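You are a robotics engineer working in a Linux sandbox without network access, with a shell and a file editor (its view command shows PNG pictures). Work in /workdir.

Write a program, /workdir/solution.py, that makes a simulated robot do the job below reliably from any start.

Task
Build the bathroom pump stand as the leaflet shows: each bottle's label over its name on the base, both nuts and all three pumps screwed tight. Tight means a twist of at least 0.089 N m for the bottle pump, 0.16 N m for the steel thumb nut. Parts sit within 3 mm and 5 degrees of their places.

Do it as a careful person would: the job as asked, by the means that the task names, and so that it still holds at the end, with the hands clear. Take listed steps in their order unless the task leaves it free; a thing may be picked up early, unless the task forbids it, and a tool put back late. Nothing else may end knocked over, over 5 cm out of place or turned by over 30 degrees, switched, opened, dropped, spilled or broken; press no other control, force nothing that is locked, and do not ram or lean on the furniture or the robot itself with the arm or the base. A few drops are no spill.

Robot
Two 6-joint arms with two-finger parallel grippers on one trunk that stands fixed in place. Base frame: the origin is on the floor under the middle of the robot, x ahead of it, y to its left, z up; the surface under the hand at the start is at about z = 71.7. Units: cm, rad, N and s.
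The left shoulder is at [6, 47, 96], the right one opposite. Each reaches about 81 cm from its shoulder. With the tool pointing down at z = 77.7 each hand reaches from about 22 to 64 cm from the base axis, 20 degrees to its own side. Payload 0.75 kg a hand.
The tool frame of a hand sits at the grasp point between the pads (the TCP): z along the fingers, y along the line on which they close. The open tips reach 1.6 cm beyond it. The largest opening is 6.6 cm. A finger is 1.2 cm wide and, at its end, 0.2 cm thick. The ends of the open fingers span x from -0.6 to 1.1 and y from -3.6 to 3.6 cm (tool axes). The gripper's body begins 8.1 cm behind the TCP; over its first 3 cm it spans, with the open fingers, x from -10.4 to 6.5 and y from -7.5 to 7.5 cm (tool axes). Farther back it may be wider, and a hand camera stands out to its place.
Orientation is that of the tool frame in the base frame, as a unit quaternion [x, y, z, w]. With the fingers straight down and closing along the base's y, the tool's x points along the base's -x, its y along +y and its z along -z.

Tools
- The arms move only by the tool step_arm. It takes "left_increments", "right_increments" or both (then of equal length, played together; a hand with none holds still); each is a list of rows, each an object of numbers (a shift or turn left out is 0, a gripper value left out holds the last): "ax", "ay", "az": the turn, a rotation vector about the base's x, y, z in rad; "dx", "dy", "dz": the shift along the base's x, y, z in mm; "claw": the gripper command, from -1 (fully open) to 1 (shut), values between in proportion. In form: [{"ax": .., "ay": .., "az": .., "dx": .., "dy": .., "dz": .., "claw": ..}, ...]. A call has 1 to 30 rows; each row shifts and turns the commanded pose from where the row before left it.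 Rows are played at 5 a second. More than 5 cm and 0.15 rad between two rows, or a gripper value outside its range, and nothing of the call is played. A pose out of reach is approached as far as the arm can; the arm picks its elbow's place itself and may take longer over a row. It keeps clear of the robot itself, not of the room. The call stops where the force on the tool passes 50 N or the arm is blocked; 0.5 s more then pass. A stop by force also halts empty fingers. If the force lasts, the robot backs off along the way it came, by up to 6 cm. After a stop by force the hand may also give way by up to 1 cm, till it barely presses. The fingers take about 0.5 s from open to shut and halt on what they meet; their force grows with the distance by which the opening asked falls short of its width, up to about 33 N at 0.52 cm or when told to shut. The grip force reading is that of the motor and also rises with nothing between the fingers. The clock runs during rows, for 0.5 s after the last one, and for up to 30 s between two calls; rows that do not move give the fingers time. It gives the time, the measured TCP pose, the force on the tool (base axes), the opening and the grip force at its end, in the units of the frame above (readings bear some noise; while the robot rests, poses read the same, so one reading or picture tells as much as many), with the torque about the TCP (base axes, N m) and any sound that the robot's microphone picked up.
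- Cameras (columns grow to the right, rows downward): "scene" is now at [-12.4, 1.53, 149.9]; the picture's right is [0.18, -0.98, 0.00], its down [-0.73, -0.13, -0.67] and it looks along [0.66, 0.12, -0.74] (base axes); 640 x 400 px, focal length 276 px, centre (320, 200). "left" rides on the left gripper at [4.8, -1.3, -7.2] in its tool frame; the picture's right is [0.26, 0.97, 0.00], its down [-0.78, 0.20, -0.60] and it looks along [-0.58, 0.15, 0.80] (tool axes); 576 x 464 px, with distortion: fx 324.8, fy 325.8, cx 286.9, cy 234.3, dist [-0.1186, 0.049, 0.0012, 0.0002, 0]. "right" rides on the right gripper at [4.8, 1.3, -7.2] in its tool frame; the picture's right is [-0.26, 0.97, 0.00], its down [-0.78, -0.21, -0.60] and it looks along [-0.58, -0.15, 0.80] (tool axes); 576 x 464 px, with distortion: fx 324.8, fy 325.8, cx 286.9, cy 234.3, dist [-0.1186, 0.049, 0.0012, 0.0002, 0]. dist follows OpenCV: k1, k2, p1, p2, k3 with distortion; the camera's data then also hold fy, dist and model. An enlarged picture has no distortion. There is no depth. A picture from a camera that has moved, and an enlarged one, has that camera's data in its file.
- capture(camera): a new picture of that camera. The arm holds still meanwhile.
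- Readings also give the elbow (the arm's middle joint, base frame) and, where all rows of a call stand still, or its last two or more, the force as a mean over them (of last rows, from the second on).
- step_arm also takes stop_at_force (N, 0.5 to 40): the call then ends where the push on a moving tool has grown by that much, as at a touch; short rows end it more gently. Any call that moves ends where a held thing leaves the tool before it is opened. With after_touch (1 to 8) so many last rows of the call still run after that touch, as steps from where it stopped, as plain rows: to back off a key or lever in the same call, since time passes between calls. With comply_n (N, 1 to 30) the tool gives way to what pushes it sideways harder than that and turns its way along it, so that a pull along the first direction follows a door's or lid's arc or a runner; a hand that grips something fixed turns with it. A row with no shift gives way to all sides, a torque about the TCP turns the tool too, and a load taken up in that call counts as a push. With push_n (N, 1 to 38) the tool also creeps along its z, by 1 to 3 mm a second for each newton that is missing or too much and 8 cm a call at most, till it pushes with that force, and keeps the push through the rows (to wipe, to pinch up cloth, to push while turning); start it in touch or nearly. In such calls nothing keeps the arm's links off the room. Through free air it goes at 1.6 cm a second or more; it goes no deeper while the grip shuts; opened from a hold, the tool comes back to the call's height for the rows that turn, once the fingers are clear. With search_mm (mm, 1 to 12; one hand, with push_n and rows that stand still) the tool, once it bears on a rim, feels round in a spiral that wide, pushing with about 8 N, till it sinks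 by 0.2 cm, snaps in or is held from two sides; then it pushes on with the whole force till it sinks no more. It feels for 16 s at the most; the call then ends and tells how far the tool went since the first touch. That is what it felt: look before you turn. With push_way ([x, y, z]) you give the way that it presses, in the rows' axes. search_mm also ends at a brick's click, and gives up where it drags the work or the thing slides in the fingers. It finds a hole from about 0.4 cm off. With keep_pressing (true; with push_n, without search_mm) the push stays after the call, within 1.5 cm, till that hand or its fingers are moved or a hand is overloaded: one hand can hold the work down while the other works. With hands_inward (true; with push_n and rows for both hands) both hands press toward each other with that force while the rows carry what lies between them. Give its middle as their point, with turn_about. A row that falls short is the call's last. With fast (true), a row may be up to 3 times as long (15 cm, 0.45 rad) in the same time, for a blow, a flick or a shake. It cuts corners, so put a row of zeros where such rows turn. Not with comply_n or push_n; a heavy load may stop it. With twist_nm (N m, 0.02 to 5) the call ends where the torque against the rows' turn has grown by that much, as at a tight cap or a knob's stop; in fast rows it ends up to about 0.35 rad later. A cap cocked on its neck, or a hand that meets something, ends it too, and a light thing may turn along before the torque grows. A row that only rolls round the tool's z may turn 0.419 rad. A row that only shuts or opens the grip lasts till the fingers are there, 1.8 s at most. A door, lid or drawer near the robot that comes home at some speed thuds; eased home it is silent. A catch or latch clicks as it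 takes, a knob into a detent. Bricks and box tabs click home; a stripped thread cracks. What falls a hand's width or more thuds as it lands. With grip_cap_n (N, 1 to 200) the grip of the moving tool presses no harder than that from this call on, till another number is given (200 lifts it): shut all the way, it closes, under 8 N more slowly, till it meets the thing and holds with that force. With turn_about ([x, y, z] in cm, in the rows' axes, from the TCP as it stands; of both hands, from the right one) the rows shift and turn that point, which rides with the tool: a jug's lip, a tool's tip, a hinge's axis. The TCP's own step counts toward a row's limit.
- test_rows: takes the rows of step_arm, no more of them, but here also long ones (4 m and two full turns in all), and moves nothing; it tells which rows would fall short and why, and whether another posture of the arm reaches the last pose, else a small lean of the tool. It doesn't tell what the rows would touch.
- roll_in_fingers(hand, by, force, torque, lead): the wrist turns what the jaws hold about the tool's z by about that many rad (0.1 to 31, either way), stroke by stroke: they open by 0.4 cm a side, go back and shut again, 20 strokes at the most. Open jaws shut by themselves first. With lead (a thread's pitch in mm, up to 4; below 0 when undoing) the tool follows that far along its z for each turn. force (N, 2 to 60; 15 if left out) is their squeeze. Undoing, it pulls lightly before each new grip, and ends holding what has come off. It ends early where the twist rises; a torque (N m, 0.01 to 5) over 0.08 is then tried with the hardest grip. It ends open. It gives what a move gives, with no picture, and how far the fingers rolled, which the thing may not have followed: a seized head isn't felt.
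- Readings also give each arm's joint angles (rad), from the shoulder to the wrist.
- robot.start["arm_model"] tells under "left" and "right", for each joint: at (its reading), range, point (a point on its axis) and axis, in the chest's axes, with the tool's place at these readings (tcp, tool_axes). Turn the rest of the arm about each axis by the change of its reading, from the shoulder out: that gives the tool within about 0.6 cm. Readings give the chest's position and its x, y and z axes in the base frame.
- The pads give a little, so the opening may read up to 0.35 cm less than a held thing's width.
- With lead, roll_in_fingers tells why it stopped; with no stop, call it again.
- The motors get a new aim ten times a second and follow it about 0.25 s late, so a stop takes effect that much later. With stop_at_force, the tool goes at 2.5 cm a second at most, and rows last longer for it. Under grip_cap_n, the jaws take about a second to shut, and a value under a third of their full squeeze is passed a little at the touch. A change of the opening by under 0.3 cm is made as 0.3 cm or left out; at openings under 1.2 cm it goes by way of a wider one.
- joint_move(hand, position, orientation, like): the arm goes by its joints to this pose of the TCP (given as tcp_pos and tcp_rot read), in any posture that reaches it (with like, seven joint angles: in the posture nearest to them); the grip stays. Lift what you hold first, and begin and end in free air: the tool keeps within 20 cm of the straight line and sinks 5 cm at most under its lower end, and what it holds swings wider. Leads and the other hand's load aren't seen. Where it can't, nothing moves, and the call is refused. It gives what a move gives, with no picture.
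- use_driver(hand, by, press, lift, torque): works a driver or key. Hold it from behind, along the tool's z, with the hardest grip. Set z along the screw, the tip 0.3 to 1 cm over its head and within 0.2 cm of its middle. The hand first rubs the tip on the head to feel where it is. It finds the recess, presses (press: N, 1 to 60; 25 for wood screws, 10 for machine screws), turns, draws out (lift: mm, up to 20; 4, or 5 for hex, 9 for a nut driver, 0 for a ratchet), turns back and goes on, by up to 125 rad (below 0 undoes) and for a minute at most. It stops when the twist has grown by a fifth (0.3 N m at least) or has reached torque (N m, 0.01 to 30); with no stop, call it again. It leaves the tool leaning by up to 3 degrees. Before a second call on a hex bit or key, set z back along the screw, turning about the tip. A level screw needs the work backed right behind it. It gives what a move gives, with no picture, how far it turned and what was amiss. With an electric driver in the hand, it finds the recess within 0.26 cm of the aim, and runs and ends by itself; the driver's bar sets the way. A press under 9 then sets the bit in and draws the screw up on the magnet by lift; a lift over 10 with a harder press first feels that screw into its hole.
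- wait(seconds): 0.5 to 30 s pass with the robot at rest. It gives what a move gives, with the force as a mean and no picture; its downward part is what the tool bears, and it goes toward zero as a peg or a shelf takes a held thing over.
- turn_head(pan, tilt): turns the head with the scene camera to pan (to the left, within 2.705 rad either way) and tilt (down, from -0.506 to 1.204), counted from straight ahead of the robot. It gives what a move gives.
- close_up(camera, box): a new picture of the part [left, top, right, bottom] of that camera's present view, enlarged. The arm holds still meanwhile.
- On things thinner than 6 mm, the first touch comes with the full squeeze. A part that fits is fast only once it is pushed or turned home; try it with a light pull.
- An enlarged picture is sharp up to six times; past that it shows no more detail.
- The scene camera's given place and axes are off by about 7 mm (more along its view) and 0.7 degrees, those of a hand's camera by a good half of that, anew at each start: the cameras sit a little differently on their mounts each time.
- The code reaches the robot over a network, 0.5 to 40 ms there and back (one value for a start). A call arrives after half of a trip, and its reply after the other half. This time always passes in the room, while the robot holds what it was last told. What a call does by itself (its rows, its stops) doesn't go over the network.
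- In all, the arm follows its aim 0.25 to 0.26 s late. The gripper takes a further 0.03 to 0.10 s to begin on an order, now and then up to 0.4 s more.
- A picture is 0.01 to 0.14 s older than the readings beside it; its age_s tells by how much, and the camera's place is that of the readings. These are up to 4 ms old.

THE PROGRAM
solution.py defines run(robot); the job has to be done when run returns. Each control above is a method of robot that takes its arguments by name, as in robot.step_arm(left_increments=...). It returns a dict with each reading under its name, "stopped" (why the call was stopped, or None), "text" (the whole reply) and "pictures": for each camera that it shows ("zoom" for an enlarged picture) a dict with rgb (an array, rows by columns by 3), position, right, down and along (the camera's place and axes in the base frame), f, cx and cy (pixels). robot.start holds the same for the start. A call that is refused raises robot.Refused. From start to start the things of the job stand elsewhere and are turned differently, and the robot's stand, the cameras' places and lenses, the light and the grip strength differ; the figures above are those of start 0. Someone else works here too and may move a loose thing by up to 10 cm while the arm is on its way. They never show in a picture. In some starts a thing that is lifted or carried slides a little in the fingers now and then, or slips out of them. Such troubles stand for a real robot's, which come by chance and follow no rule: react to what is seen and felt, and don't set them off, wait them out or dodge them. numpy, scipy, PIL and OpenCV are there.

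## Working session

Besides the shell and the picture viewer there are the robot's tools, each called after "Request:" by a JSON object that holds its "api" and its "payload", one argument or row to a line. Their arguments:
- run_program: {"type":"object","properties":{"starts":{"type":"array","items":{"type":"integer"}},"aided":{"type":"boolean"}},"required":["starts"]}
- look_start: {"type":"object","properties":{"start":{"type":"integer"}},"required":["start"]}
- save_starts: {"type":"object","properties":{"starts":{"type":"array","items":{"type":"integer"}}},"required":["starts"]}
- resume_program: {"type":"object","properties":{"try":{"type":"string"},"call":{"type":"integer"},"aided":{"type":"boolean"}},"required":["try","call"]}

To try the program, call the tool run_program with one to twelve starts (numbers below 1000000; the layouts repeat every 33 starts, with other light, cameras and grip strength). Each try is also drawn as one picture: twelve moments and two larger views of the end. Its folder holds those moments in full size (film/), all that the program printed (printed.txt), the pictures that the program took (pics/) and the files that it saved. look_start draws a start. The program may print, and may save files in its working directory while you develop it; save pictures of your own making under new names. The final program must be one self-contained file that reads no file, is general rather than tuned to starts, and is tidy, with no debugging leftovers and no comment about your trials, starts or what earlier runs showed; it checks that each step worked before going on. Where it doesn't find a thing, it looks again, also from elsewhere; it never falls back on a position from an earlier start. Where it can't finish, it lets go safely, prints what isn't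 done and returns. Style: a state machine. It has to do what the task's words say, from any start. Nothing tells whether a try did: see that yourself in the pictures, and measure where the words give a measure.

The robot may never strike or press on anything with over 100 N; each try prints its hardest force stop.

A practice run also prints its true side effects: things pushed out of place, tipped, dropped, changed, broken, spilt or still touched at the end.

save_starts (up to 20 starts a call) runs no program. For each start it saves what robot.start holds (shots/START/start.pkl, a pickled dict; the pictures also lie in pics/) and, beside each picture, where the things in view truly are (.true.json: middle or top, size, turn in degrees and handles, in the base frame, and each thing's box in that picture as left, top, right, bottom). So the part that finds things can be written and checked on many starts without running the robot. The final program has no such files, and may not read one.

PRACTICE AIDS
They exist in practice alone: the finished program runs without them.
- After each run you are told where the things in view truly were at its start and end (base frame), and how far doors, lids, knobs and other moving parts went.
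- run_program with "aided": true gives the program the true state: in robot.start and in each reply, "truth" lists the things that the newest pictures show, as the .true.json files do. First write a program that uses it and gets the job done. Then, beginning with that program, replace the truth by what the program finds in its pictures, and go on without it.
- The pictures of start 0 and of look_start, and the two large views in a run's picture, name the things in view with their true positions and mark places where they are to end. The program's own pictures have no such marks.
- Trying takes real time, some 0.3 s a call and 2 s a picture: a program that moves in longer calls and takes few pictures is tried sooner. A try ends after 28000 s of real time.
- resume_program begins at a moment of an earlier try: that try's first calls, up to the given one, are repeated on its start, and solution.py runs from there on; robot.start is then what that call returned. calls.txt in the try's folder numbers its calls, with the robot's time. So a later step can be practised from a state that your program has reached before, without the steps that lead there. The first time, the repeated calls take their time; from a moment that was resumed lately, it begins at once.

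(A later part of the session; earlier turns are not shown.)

```bash
cd /workdir && cat src/a_*.py src/b_*.py
```

```text
"""Builds the bathroom pump stand: three bottles, the collar plate, two nuts, three pumps.

Lengths are in cm, angles in rad; a pose is a 4 x 4 matrix in the robot's base frame.
"""
import collections
import contextlib
import enum
import functools
import itertools

import cv2
import numpy as np
from scipy.optimize import least_squares
from scipy.spatial import ConvexHull
from scipy.spatial.transform import Rotation

# ---------------------------------------------------------------------------------------------
# Geometry
# ---------------------------------------------------------------------------------------------

PI = np.pi
UP = np.array([0.0, 0.0, 1.0])
norm = np.linalg.norm
rad = np.radians


def pose(place=(0, 0, 0), axes=np.eye(3)):
    result = np.eye(4)
    result[:3, :3], result[:3, 3] = axes, place
    return result


def shift(x=0.0, y=0.0, z=0.0):
    return pose((x, y, z))


def turn_x(angle):
    c, s = np.cos(angle), np.sin(angle)
    return np.array([[1, 0, 0, 0], [0, c, -s, 0], [0, s, c, 0], [0, 0, 0, 1]])


def turn_y(angle):
    c, s = np.cos(angle), np.sin(angle)
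    return np.array([[c, 0, s, 0], [0, 1, 0, 0], [-s, 0, c, 0], [0, 0, 0, 1]])


def turn_z(angle):
    c, s = np.cos(angle), np.sin(angle)
    return np.array([[c, -s, 0, 0], [s, c, 0, 0], [0, 0, 1, 0], [0, 0, 0, 1]])


def inv(m):
    return pose(-m[:3, :3].T @ m[:3, 3], m[:3, :3].T)


def from_vector(v):
    """The pose of a shift and a rotation vector."""
    return pose(v[:3], cv2.Rodrigues(np.array(v[3:6], float))[0])


def to_vector(m):
    return np.r_[m[:3, 3], Rotation.from_matrix(m[:3, :3]).as_rotvec()]


def nudged(m, v):
    """The pose m shifted by v[:3] and turned by v[3:] about its own origin, in outer axes."""
    return pose(m[:3, 3] + v[:3], from_vector(v)[:3, :3] @ m[:3, :3])


def difference(a, b):
    """The nudge that takes pose b to pose a."""
    return to_vector(pose(a[:3, 3] - b[:3, 3], a[:3, :3] @ b[:3, :3].T))


def put(m, points):
    return np.asarray(points, float) @ m[:3, :3].T + m[:3, 3]


def unit(v):
    return v / (norm(v, axis=-1, keepdims=True) + 1e-12)


def wrap(angle, period=2 * PI):
    return (angle + period / 2) % period - period / 2


def heading(v):
    return np.arctan2(v[1], v[0])


def angle_between(a, b):
    return np.arccos(np.clip(unit(a) @ unit(b), -1, 1))


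def spaced(a, b, step):
    """Points from a to b, both included, no farther apart than step."""
    a, b = np.asarray(a, float), np.asarray(b, float)
    return np.linspace(a, b, int(np.ceil(norm(b - a) / step - 1e-9)) + 1)


def levelled(m):
    """The pose m with its z axis set upright."""
    return pose(m[:3, 3]) @ turn_z(heading(m[:3, 0]))


def box_corners(low, high):
    return np.array(list(itertools.product(*zip(low, high))), float)


def disc_corners(x, y, z, radius, count=12):
    angle = np.arange(count) * 2 * PI / count
    return np.c_[x + radius * np.cos(angle), y + radius * np.sin(angle), np.full(count, z)]


class Solid:
    """A union of convex pieces, kept as their planes and as points along their edges."""

    def __init__(self, pieces, where, planes, starts, points):
        self.pieces, self.where = pieces, where
        self.planes, self.starts, self.points = planes, starts, points
        self.low, self.high = points.min(0), points.max(0)

    @classmethod
    def around(cls, pieces, step=0.6):
        """The solid whose pieces are the hulls of these sets of corners."""
        planes, points = [], []
        for corners in pieces:
            hull = ConvexHull(corners)
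            flat = hull.equations.round(5)
            planes.append(np.unique(flat, axis=0))
            for face, neighbours in enumerate(hull.neighbors):
                for k, other in enumerate(neighbours):
                    if other > face and (flat[face] != flat[other]).any():
                        points.append(spaced(*hull.points[np.delete(hull.simplices[face], k)], step))
        points = np.vstack(points)
        _, keep = np.unique(np.round(points / (0.4 * step)), axis=0, return_index=True)
        points = np.vstack([points[keep], *pieces])
        starts = np.cumsum([0] + [len(p) for p in planes[:-1]])
        return cls(pieces, np.eye(4), np.vstack(planes), starts, np.unique(points.round(3), axis=0))

    def at(self, m):
        return Solid(self.pieces, m @ self.where, self.planes @ inv(m), self.starts, put(m, self.points))

    def distance(self, points):
        """A lower bound of each point's distance; below zero inside."""
        beyond = self.planes[:, :3] @ points.T + self.planes[:, 3:]
        return np.maximum.reduceat(beyond, self.starts).min(0)

    @property
    def corners(self):
        return put(self.where, np.vstack(self.pieces))

    def gap(self, other, limit):
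        """The room between two solids, or limit where there is more."""
        if (self.low > other.high + limit).any() or (other.low > self.high + limit).any():
            return limit
        least = limit
        for a, b in ((self, other), (other, self)):
            near = b.points[((b.points > a.low - limit) & (b.points < a.high + limit)).all(1)]
            if len(near):
                least = min(least, a.distance(near).min())
        return least

    def hides(self, points, eye, shrink=0.04):
        """Tells for each point whether the solid lies between it and the eye."""
        start = self.planes[:, :3] @ points.T + self.planes[:, 3:] + shrink
        end = self.planes[:, :3] @ eye[:, None] + self.planes[:, 3:] + shrink
        falls = start > end
        crossing = start / np.where(falls, start - end, start - end - 1e-9)
        enter = np.maximum.reduceat(np.where(falls, crossing, 0), self.starts)
        leave = np.minimum.reduceat(np.where(falls, 1, crossing), self.starts)
        return (np.maximum(enter, 0) < np.minimum(leave, 1)).any(0)


class Shape:
    """A thing's form: convex pieces, and samples of the edges that it shows in pictures.

    A sample's tone is 1 where the thing is brighter than what lies beyond the edge, -1 where
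    it is darker, and 0 where it may be either. dark holds places that always look dark.
    """

    def __init__(self, step=0.6):
        self.pieces, self.rows, self.step, self.dark = [], [], step, np.zeros((0, 3))

    @classmethod
    def joined(cls, members):
        """One shape out of several, each given with its pose."""
        result = cls(1.5)
        for shape, where in members:
            place, along, outward, rest = np.split(shape.table, (3, 6, 9), axis=1)
            result.pieces += [put(where, piece) for piece in shape.pieces]
            result.rows += list(np.c_[put(where, place), along @ where[:3, :3].T, outward @ where[:3, :3].T, rest])
        return result

    def box(self, low, high):
        self.pieces.append(box_corners(low, high))

    def cylinder(self, x, y, low, high, radius, count=12):
        self.pieces.append(np.vstack([disc_corners(x, y, z, radius, count) for z in (low, high)]))

    def line(self, a, b, outward, count, tone=0, radius=0.0):
        a, b = np.array(a, float), np.array(b, float)
        for t in 0.05 + 0.9 * (np.arange(count) + 0.5) / count:
            self.rows.append(np.r_[a + t * (b - a), unit(b - a), outward, radius, tone])

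    def frame(self, x, y, z, half_x, half_y, count_x, count_y, tone=0):
        for s in (-1, 1):
            edge_x, edge_y = x + s * half_x, y + s * half_y
            self.line((x - half_x, edge_y, z), (x + half_x, edge_y, z), (0, s, 0), count_x, tone)
            self.line((edge_x, y - half_y, z), (edge_x, y + half_y, z), (s, 0, 0), count_y, tone)

    def ring(self, x, y, z, radius, count, tone=0):
        for u, v, _ in disc_corners(0, 0, 0, 1, count):
            self.rows.append(np.r_[x + radius * u, y + radius * v, z, -v, u, 0, u, v, 0, 0, tone])

    def rod(self, a, b, radius, count, tone=0):
        """The two outlines of a round rod, which depend on where it is seen from."""
        for s in (-1, 1):
            self.line(a, b, (0, 0, 0), count, tone, s * radius)

    def solid(self):
        return Solid.around(self.pieces, self.step)

    def table(self):
        return np.array(self.rows)

    def edges(self, eye):
        """Place, direction, outward direction and tone of the samples that face this eye."""
        place, along, outward, radius, tone = np.split(self.table, (3, 6, 9, 10), axis=1)
        sight = eye - place
        sight -= along * (sight * along).sum(1, keepdims=True)
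        sine = np.clip(radius / (norm(sight, axis=1, keepdims=True) + 1e-9), -1, 1)
        side = np.cross(along, unit(sight))
        place = place + radius * (unit(sight) * sine + side * np.sqrt(1 - sine ** 2))
        shown = ~self.solid.hides(place, eye)
        return place[shown], along[shown], (outward + side * np.sign(radius))[shown], tone[shown, 0]

    def outline(self, where, camera):
        """Place, slope of the sight line, outward normal and tone of the samples facing a camera."""
        place, along, outward, tone = self.edges(put(inv(where), camera[:3, 3]))
        seen = inv(camera) @ where
        local, along, outward = put(seen, place), along @ seen[:3, :3].T, outward @ seen[:3, :3].T
        slope = local[:, :2] / np.maximum(local[:, 2:], 1e-3)
        tangent = along[:, :2] - slope * along[:, 2:]
        normal = unit(tangent[:, ::-1] * (1, -1))
        lean = ((outward[:, :2] - slope * outward[:, 2:]) * normal).sum(1, keepdims=True)
        keep = norm(tangent, axis=1) > 0.2
        return put(where, place[keep]), slope[keep], np.where(lean < 0, -normal, normal)[keep], tone[keep]


# ---------------------------------------------------------------------------------------------
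# The things' forms. Each stands on z = 0; the base's front, a label and a spout face -y.
# ---------------------------------------------------------------------------------------------

POCKET_PITCH, POCKET_FLOOR, POCKET_RIM = 6.25, 0.62, 2.65
POST_X, POST_TOP, STUD_TOP = 11.6, 12.0, 13.8
BOTTLE_HALF, BOTTLE_SHOULDER, BOTTLE_TOP, NECK_RADIUS = 2.3, 11.3, 13.4, 1.16
PLATE_THICKNESS, REST_HEIGHT = 0.5, 1.58
NUT_RADIUS, NUT_TOP = 1.2, 1.4
TUBE_END, COLLAR_RADIUS, COLLAR_TOP, PUMP_TOP, SPOUT_Z, SPOUT_END = -9.8, 1.5, 1.6, 4.4, 4.0, 2.93


def base_shape():
    shape = Shape()
    shape.box((-12.8, -3.35, 0), (12.8, 3.35, POCKET_FLOOR))
    shape.frame(0, 0, POCKET_FLOOR, 12.79, 3.3, 30, 14, 1)
    for x in (-POST_X, POST_X):
        shape.cylinder(x, 0, POCKET_FLOOR, POST_TOP, 0.59, 8)
        shape.cylinder(x, 0, POST_TOP, STUD_TOP, 0.22, 6)
        shape.rod((x, 0, 1.6), (x, 0, POST_TOP), 0.59, 16)
        shape.rod((x, 0, POST_TOP), (x, 0, 13.6), 0.285, 4)
        shape.ring(x, 0, POST_TOP, 0.59, 24, 1)
        shape.ring(x, 0, STUD_TOP, 0.2, 12, 1)
    for x in (-POCKET_PITCH, 0, POCKET_PITCH):
        shape.frame(x, 0, POCKET_RIM, 2.715, 2.715, 8, 8, 1)
        shape.frame(x, 0, POCKET_RIM, 2.51, 2.51, 6, 6, -1)
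        shape.frame(x, 0, POCKET_FLOOR, 2.39, 2.39, 4, 4, 1)
        for s in (-2.54, 2.54):
            shape.box((x + s - 0.15, -2.69, POCKET_FLOOR), (x + s + 0.15, 2.69, POCKET_RIM - 0.1))
            shape.box((x - 2.69, s - 0.15, POCKET_FLOOR), (x + 2.69, s + 0.15, POCKET_RIM - 0.1))
    return shape


def bottle_shape():
    shape, r = Shape(), 0.36
    c, brim = BOTTLE_HALF - r, BOTTLE_SHOULDER - 0.7 * r
    corners = list(itertools.product((-c, c), repeat=2))
    shape.pieces.append(np.vstack([disc_corners(x, y, z, r, 8) for x, y in corners for z in (0, brim + 0.1)]
                                  + [disc_corners(0, 0, 11.62, 1.1, 4)]))
    shape.cylinder(0, 0, BOTTLE_SHOULDER, BOTTLE_TOP, NECK_RADIUS)
    for x, y in corners:
        shape.rod((x, y, 0.5), (x, y, brim), r, 14)
    for s in (-c, c):
        shape.rod((-c, s, brim), (c, s, brim), r, 8)
        shape.rod((s, -c, brim), (s, c, brim), r, 8)
    shape.frame(0, 0, 0.1, BOTTLE_HALF - 0.03, BOTTLE_HALF - 0.03, 6, 6)
    shape.rod((0, 0, 11.66), (0, 0, BOTTLE_TOP), NECK_RADIUS, 5)
    shape.ring(0, 0, BOTTLE_TOP, NECK_RADIUS, 24, 1)
    shape.ring(0, 0, BOTTLE_TOP, 0.88, 24, -1)
    shape.ring(0, 0, 11.66, NECK_RADIUS + 0.01, 20)
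    return shape


def plate_shape():
    shape = Shape()
    shape.box((-12.8, -2.4, 0), (12.8, 2.4, PLATE_THICKNESS))
    shape.frame(0, 0, PLATE_THICKNESS, 12.8, 2.4, 30, 8)
    shape.frame(0, 0, 0, 12.8, 2.4, 30, 8)
    for x in (-POCKET_PITCH, 0, POCKET_PITCH):
        shape.ring(x, 0, PLATE_THICKNESS, 1.28, 24)
    for x in (-POST_X, POST_X):
        shape.ring(x, 0, PLATE_THICKNESS, 0.38, 12)
    return shape


def nut_shape():
    shape = Shape(0.4)
    shape.cylinder(0, 0, 0.4, NUT_TOP, NUT_RADIUS, 24)
    shape.cylinder(0, 0, 0, 0.4, 0.7)
    shape.ring(0, 0, NUT_TOP, NUT_RADIUS, 32, 1)
    shape.ring(0, 0, NUT_TOP, 0.34, 16, -1)
    shape.ring(0, 0, 0.4, NUT_RADIUS, 24)
    return shape


def pump_shape(sketch=False):
    """The pump, with the lower rim of its collar at z = 0; its sketch serves for a first search."""
    shape, pale = Shape(0.4), 1 if sketch else 0
    for low, high, radius, count, tone in ((TUBE_END, -2.6, 0.22, 20, pale), (-2.2, 0, 0.56, 5, pale),
                                           (0, COLLAR_TOP, COLLAR_RADIUS, 5, -1), (COLLAR_TOP, 3.3, 0.44, 3, -1),
                                           (3.3, PUMP_TOP, 1.03, 3, -1)):
        shape.cylinder(0, 0, low, high, radius, 16 if radius > 1 else 8)
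        shape.rod((0, 0, low), (0, 0, high), radius, count, tone)
    for z, radius, count in ((0, COLLAR_RADIUS, 12), (COLLAR_TOP, COLLAR_RADIUS, 12), (3.3, 1.03, 8),
                             (PUMP_TOP, 1.03, 8)):
        shape.ring(0, 0, z, radius, count if sketch else 2 * count)
    shape.dark = np.vstack([disc_corners(0, 0, z, radius, 4) for z, radius in ((0.5, 0.9), (1.1, 0.9), (3.9, 0.5))])
    if not sketch:
        ends = [disc_corners(0, 0, z, 0.4, 8) for z in (0, SPOUT_END)]
        shape.pieces.append(put(shift(z=SPOUT_Z) @ turn_x(PI / 2), np.vstack(ends)))
        shape.rod((0, -SPOUT_END, SPOUT_Z), (0, -1.1, SPOUT_Z), 0.4, 8, -1)
        shape.ring(0, 0, TUBE_END, 0.22, 6)
    return shape


def spout_shape():
    """The edges of the spout alone, which tell how a pump is turned."""
    shape = Shape(0.4)
    shape.pieces = PUMP.pieces
    shape.rod((0, -SPOUT_END, SPOUT_Z), (0, -1.1, SPOUT_Z), 0.4, 10)
    shape.line((-0.4, -SPOUT_END, SPOUT_Z), (0.4, -SPOUT_END, SPOUT_Z), (0, -1, 0), 3)
    shape.line((0, -SPOUT_END, SPOUT_Z - 0.4), (0, -SPOUT_END, SPOUT_Z + 0.4), (0, -1, 0), 3)
    return shape


def holder_shape():
    shape = Shape(0.8)
    shape.box((-11.25, -4.47, 0), (11.25, 4.47, 0.6))
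    shape.box((-11.25, -2.5, 9.85), (11.25, 2.5, 10.7))
    for z, half_y in ((0, 4.47), (0.6, 4.47), (9.85, 2.5), (10.7, 2.5)):
        shape.frame(0, 0, z, 11.25, half_y, 20, 6)
    for s in (-1, 1):
        shape.box((s * 10.65 - 0.6, -2.5, 0.6), (s * 10.65 + 0.6, 2.5, 9.85))
        for x, y in itertools.product((10.05, 11.25), (-2.5, 2.5)):
            shape.line((s * x, y, 0.6), (s * x, y, 9.85), (0, y, 0), 8)
    for x in (-6.55, 0, 6.55):
        shape.ring(x, 0, 10.7, 0.73, 12)
    return shape


def rest_shape():
    shape = Shape(0.8)
    shape.box((-9.6, -1.0, 0), (9.6, 1.0, 0.6))
    for x in (-9.6, 8.2):
        shape.box((x, -3.2, 0), (x + 1.4, 3.2, REST_HEIGHT))
    return shape


def leaflet_shape():
    shape = Shape(1.5)
    section = ((-9.75, 0), (-9.75, 0.6), (5.6, 26.6), (9.7, 26.6), (9.7, 0))
    shape.pieces.append(np.array([(x, y, z) for x in (-21, 21) for y, z in section]))
    shape.line((-21, -9.75, 0.6), (21, -9.75, 0.6), (0, -1, 0), 30, 1)
    for x in (-21, 21):
        shape.line((x, -9.75, 0.6), (x, -4.3, 9.8), (x, 0, 0), 15, 1)
    return shape


BASE, BOTTLE, PLATE, NUT = base_shape(), bottle_shape(), plate_shape(), nut_shape()
PUMP, PUMP_SKETCH = pump_shape(), pump_shape(sketch=True)
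SPOUT, HOLDER, REST, LEAFLET = spout_shape(), holder_shape(), rest_shape(), leaflet_shape()

PAD_X = 0.35
# A finger's sections: z, x from and to, and how far its inner and outer face lie beyond the opening.
FINGER = ((1.6, -0.15, 0.87, 0.0, 0.28), (-3.0, -1.8, 1.8, 0.3, 2.2), (-4.2, -2.8, 2.8, 0.3, 2.7),
          (-8.1, -2.8, 2.8, 0.3, 3.2))


@functools.lru_cache(None)
def fingers_solid(opening):
    pieces = []
    for s in (-1, 1):
        sections = [box_corners((x0, s * (opening / 2 + y0), z), (x1, s * (opening / 2 + y1), z))[::2]
                    for z, x0, x1, y0, y1 in FINGER]
        pieces += [np.vstack(pair) for pair in zip(sections, sections[1:])]
    return Solid.around(pieces, 0.5)


PALM = Solid.around([box_corners((-3.2, -7.5, -11.5), (3.2, 7.5, -8.1)),
                     box_corners((-10.4, -2.4, -14.5), (0, 2.4, -8.1)),
                     box_corners((3.0, -3.2, -11.0), (6.5, 3.2, -5.6)),
                     box_corners((-3.5, -3.5, -23.0), (3.5, 3.5, -11.5))], 1.0)
FOREARM_SOLID = Solid.around([box_corners((-3.5, -3.5, -3), (3.5, 3.5, 32))], 1.5)
# The deck that carries the arms, and their feet; z counts from the shoulders' height.
DECK = Solid.around([box_corners((-25, -64, -36), (17.2, 64, -12.5))]
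                    + [np.vstack([disc_corners(6, y, z, 7.5) for z in (-12.5, 4)]) for y in (-47, 47)], 2.0)
```

```bash
cd /workdir && cat src/c_*.py src/d_*.py
```

```text
# ---------------------------------------------------------------------------------------------
# Pictures, and fitting shapes to them
# ---------------------------------------------------------------------------------------------

def camera_pose(picture):
    u, _, v = np.linalg.svd(np.array([picture["right"], picture["down"], picture["along"]]).T)
    return pose(picture["position"], u @ v)


def stitch(pictures):
    """One picture out of equally enlarged parts of a camera's view."""
    first = pictures[0]
    height, width = first["rgb"].shape[:2]
    centres = np.array([(p["cx"], p["cy"]) for p in pictures])
    centre = centres.max(0)
    size = tuple(int(n) for n in centre - centres.min(0) + (width, height))
    weight = np.outer(np.bartlett(height + 2)[1:-1], np.bartlett(width + 2)[1:-1])[..., None] ** 2
    total = 0
    for picture, offset in zip(pictures, centre - centres):
        weighted = np.dstack([picture["rgb"] * weight, weight]).astype(np.float32)
        total = total + cv2.warpAffine(weighted, np.c_[np.eye(2), offset], size)
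    return dict(first, rgb=total[..., :3] / (total[..., 3:] + 1e-20), cx=centre[0], cy=centre[1])


class View:
    """A picture without distortion, with the camera's pose and the solids that may hide things."""

    def __init__(self, picture, camera, screens=()):
        self.rgb, self.f = picture["rgb"], picture["f"]
        self.centre = np.array([picture["cx"], picture["cy"]]) - 0.5
        self.size = np.array(self.rgb.shape[1::-1])
        self.camera, self.screens = camera, list(screens)

    @property
    def eye(self):
        return self.camera[:3, 3]

    def smooth(self):
        return cv2.GaussianBlur(self.rgb.astype(np.float32), (0, 0), 0.8)

    def dark(self):
        """For each pixel how dark it is, from 0 to 1, with small gleams left out."""
        light = cv2.morphologyEx(self.smooth.max(2), cv2.MORPH_OPEN, np.ones((5, 5)))
        return np.clip(2.5 - light / (0.24 * np.percentile(light[::4, ::4], 70) + 1), 0, 1).astype(np.float32)

    def project(self, points):
        local = (points - self.eye) @ self.camera[:3, :3]
        return local[..., :2] / np.maximum(local[..., 2:], 1e-3) * self.f + self.centre

    def shows(self, points, others=(), border=3):
        """Tells for each point whether it is in the picture and not hidden."""
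        pixels = self.project(points)
        shown = ((pixels > border) & (pixels < self.size - 1 - border)).all(1)
        for solid in itertools.chain(self.screens, others):
            if not shown.any():
                break
            shown[shown] = ~solid.hides(points[shown], self.eye)
        return shown

    def sample(self, pixels, image=None):
        """The colours at a two-dimensional array of pixel places."""
        pixels = pixels.astype(np.float32)
        image = self.smooth if image is None else image
        return cv2.remap(image, pixels[..., 0], pixels[..., 1], cv2.INTER_LINEAR,
                         borderMode=cv2.BORDER_REPLICATE)

    def look_up(self, points, others=(), image=None):
        """The colours of those points that the picture shows."""
        pixels = self.project(points[self.shows(points, others)])
        return self.sample(pixels[None], image)[0] if len(pixels) else []

    def outline(self, shape, where, others=()):
        """Place, pixel, outward normal and tone of the edge samples that should be in view."""
        place, slope, normal, tone = shape.outline(where, self.camera)
        keep = self.shows(place, others)
        return place[keep], slope[keep] * self.f + self.centre, normal[keep], tone[keep]

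    def find_edges(self, pixels, normal, tone, reach):
        """Looks along each normal for the best edge; gives its offset and its strength, 0 to 1."""
        offsets = np.arange(-reach - 1, reach + 1.01, 0.5)
        line = pixels[:, None] + offsets[:, None] * normal[:, None]
        aside = 1.5 * (normal[:, ::-1] * (1, -1))[:, None]
        profile = (self.sample(line - aside) + self.sample(line) + self.sample(line + aside)) / 3
        rise = profile[:, 2:] - profile[:, :-2]
        step = norm(rise, axis=2) * (rise.sum(2) * tone[:, None] <= 0)
        inner, offsets = step[:, 1:-1], offsets[2:-2]
        peaks = np.where((inner >= step[:, 2:]) & (inner > step[:, :-2]), inner, 0)
        best = (peaks / (peaks + 15) * np.exp(-0.5 * (offsets / (0.6 * reach)) ** 2)).argmax(1)
        rows = np.arange(len(pixels))
        before, top, after = (step[rows, best + k] for k in range(3))
        fine = 0.25 * (before - after) / np.minimum(before - 2 * top + after, -1e-6)
        strength = peaks[rows, best]
        return np.where(strength > 0, offsets[best] + fine, 0), strength / (strength + 10)


class Fit:
    """A shape's pose fitted to the edges in some views.

    spread tells how far the pose may be off (a nudge, in the given axes), reach how far an edge is
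    sought at first. Of the count edge samples that should show, quality is the share that was found.
    """

    FINEST = 0.12

    def __init__(self, shape, guess, views, spread, reach=0.5, others=(), start=None, axes=np.eye(3)):
        axes = np.kron(np.eye(2), axes)
        prior = axes @ np.diag(1 / np.square(spread)) @ axes.T
        self.pose = guess if start is None else start
        self.quality, self.count, self.information = 0.0, 0, np.zeros((6, 6))
        rounds = int(np.ceil(np.log(self.FINEST / reach) / np.log(0.62))) + 1
        for width in reach * 0.62 ** np.arange(rounds):
            found = [m for m in (self._measure(shape, v, width, others) for v in views) if m]
            if not found:
                self.quality, self.count = 0.0, 0
                return
            slope, offset, strength, scatter = (np.concatenate(column) for column in zip(*found))
            pull = prior @ difference(guess, self.pose)
            change = np.zeros(6)
            for _ in range(6):
                weight = strength / (1 + ((offset - slope @ change) / scatter) ** 2) ** 2
                self.information = slope.T @ (slope * weight[:, None])
                change = np.linalg.solve(self.information + prior, slope.T @ (weight * offset) + pull)
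            self.pose = nudged(self.pose, change)
            hits = (np.abs(offset - slope @ change) < 1) & (strength > 0.3)
            self.quality, self.count = hits.mean(), len(hits)

    def _measure(self, shape, view, width, others):
        """How each sample moves with the pose, and where its edge is, in units of its tolerance."""
        place, pixels, normal, tone = view.outline(shape, self.pose, others)
        if not len(place):
            return None
        depth = (place - view.eye) @ view.camera[:3, 2]
        scale = view.f / np.median(depth)
        tolerance = max(1.0, self.FINEST / 2 * scale)
        reach = int(np.clip(width * scale, 2 * tolerance, 45) + 0.5)
        inward = -((pixels - view.centre) * normal).sum(1)
        gradient = np.c_[view.f * normal, inward] @ view.camera[:3, :3].T / depth[:, None]
        slope = np.c_[gradient, np.cross(place - self.pose[:3, 3], gradient)]
        offset, strength = view.find_edges(pixels, normal, tone, reach)
        return slope / tolerance, offset / tolerance, strength, np.full(len(place), 0.3 * reach / tolerance)


class Chart:
    """A view's edges and dark places, laid onto level planes over the table."""

    CELL, LEVEL, WAYS, MARGIN = 0.4, 1.2, 28, 70
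    DARK, HIDDEN = 1 << 28, 1 << 29

    def __init__(self, view, zone, table, others=()):
        self.view, self.table = view, table
        self.solids = view.screens + list(others)
        self.corner = np.array([zone[0][0], zone[1][1]])
        self.columns, self.rows = (np.subtract(zone[1], zone[0]) / self.CELL).astype(int) + 1
        blur = 0.4 * self.CELL / 2 * view.f / (view.eye[2] - table)
        self.image = cv2.GaussianBlur(view.smooth, (0, 0), blur) if blur > 0.8 else view.smooth
        self.layers, self.answers = {}, {}

    def place(self, row, column):
        return np.array([self.corner[0] + self.CELL * column, self.corner[1] - self.CELL * row, self.table])

    def _hidden(self, z):
        """Marks the pixels in which something else stands before the plane at this height."""
        mask = np.zeros(self.image.shape[:2], np.uint8)
        for solid in self.solids:
            for piece in solid.pieces:
                corners = put(solid.where, piece)
                if corners[:, 2].max() > z + 0.3:
                    corners[:, 2] = np.maximum(corners[:, 2], z)
                    pixels = np.clip(self.view.project(corners), -2e4, 2e4).astype(np.int32)
                    cv2.fillConvexPoly(mask, cv2.convexHull(pixels), 255)
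        return mask

    def _layer(self, level):
        """For each cell a bit for each way in which it gets brighter there, and two more bits."""
        view, step = self.view, self.CELL / 2
        x, y, z = self.place(-self.MARGIN, -self.MARGIN) + UP * level * self.LEVEL
        lens = np.array([[view.f, 0, view.centre[0]], [0, view.f, view.centre[1]], [0, 0, 1]])
        plane = lens @ inv(view.camera)[:3] @ np.array([[step, 0, x], [0, -step, y], [0, 0, z], [0, 0, 1]])
        size = 2 * (self.columns + 2 * self.MARGIN), 2 * (self.rows + 2 * self.MARGIN)

        def flat(image, outside=0):
            return cv2.warpPerspective(image, plane, size, flags=cv2.INTER_LINEAR | cv2.WARP_INVERSE_MAP,
                                       borderValue=outside)

        image = flat(self.image)
        dx, dy = cv2.Sobel(image, -1, 1, 0), cv2.Sobel(image, -1, 0, 1)
        ones = np.ones((1, 3), np.float32)
        strong = cv2.transform(dx * dx + dy * dy, ones) > 55 ** 2
        way = cv2.phase(cv2.transform(dx, ones), cv2.transform(dy, ones)) * (self.WAYS / (2 * PI)) + 0.5
        bits = strong * (1 << way.astype(np.int32) % self.WAYS)
        bits = bits[1:-1:2] | bits[2::2] | bits[:-2:2]
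        bits = bits[:, 1:-1:2] | bits[:, 2::2] | bits[:, :-2:2]
        behind = np.add.outer(plane[2, 1] * np.arange(size[1]), plane[2, 0] * np.arange(size[0])) + plane[2, 2] < 1
        hidden = (cv2.dilate(flat(self._hidden(z), 255), np.ones((3, 3))) > 0) | behind
        bits |= self.DARK * (flat(view.dark)[1:-1:2, 1:-1:2] > 0.5)
        return np.where(hidden[1:-1:2, 1:-1:2], self.HIDDEN, bits)

    def _answer(self, level, wanted):
        """3 where the wanted bits are found, 0 where they are missing, 1 where the cell is hidden."""
        if (level, wanted) not in self.answers:
            if level not in self.layers:
                self.layers[level] = self._layer(level)
            layer = self.layers[level]
            self.answers[level, wanted] = (layer & wanted > 0) * np.uint8(3) + (layer == self.HIDDEN)
        return self.answers[level, wanted]

    def score(self, shape, rest, first, last):
        """For each cell of these rows, how well the shape in this resting pose fits there."""
        middle = self.place((first + last) / 2, self.columns / 2)
        where, above = pose(middle) @ rest, pose(self.view.eye) @ turn_x(PI)
        place, _, normal, tone = shape.outline(where, above)
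        way = np.round(np.arctan2(*-normal.T[::-1]) * self.WAYS / (2 * PI)).astype(int)
        rising, falling = (sum(1 << (way + turn + k) % self.WAYS for k in (-1, 0, 1)) for turn in (0, self.WAYS // 2))
        wanted = rising * (tone >= 0) + falling * (tone <= 0)
        some = np.linspace(0, len(place) - 1, min(len(place), 85 - len(shape.dark))).astype(int)
        place = np.vstack([place[some], put(where, shape.dark)])
        wanted = np.r_[wanted[some], np.full(len(shape.dark), self.DARK)]
        level = np.round((place[:, 2] - self.table) / self.LEVEL).astype(int)
        sight = place - self.view.eye
        place = self.view.eye + sight * ((self.table + level * self.LEVEL - self.view.eye[2]) / sight[:, 2])[:, None]
        offset = np.round((place - middle)[:, :2] * (1, -1) / self.CELL - 0.5).astype(int)
        offset = np.clip(offset + self.MARGIN, 0, 2 * self.MARGIN - 1)
        total = np.zeros((last - first, self.columns), np.uint8)
        for height, bits, (column, row) in zip(level.tolist(), wanted.tolist(), offset.tolist()):
            total += self._answer(height, bits)[first + row:last + row, column:column + self.columns]
        return total * np.float32(1 / (3 * len(place)))


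def candidates(shape, rests, charts, count):
    """The poses in which the shape fits best on these charts of one zone, with their scores."""
    chart = charts[0]
    best = np.zeros((chart.rows, chart.columns), np.float32)
    which = np.zeros(best.shape, int)
    strip = 0.6 * (chart.view.eye[2] - chart.table) / chart.CELL
    bounds = np.linspace(0, chart.rows, int(chart.rows / strip) + 2).astype(int)
    for first, last in zip(bounds, bounds[1:]):
        for index, rest in enumerate(rests):
            score = sum(c.score(shape, rest, first, last) for c in charts) / len(charts)
            which[first:last][score > best[first:last]] = index
            best[first:last] = np.maximum(best[first:last], score)
    for c in charts:
        c.answers.clear()
    result = []
    for _ in range(count):
        row, column = np.unravel_index(best.argmax(), best.shape)
        if best[row, column] < 0.4:
            break
        result.append((best[row, column], pose(chart.place(row, column)) @ rests[which[row, column]]))
        best[max(row - 3, 0):row + 4, max(column - 3, 0):column + 4] = 0
    return result


def turned(rest, span, step):
    """A resting pose turned about the vertical through a span of angles."""
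    return [turn_z(yaw) @ rest for yaw in np.linspace(0, span, int(span / step + 0.5), endpoint=False)]
```

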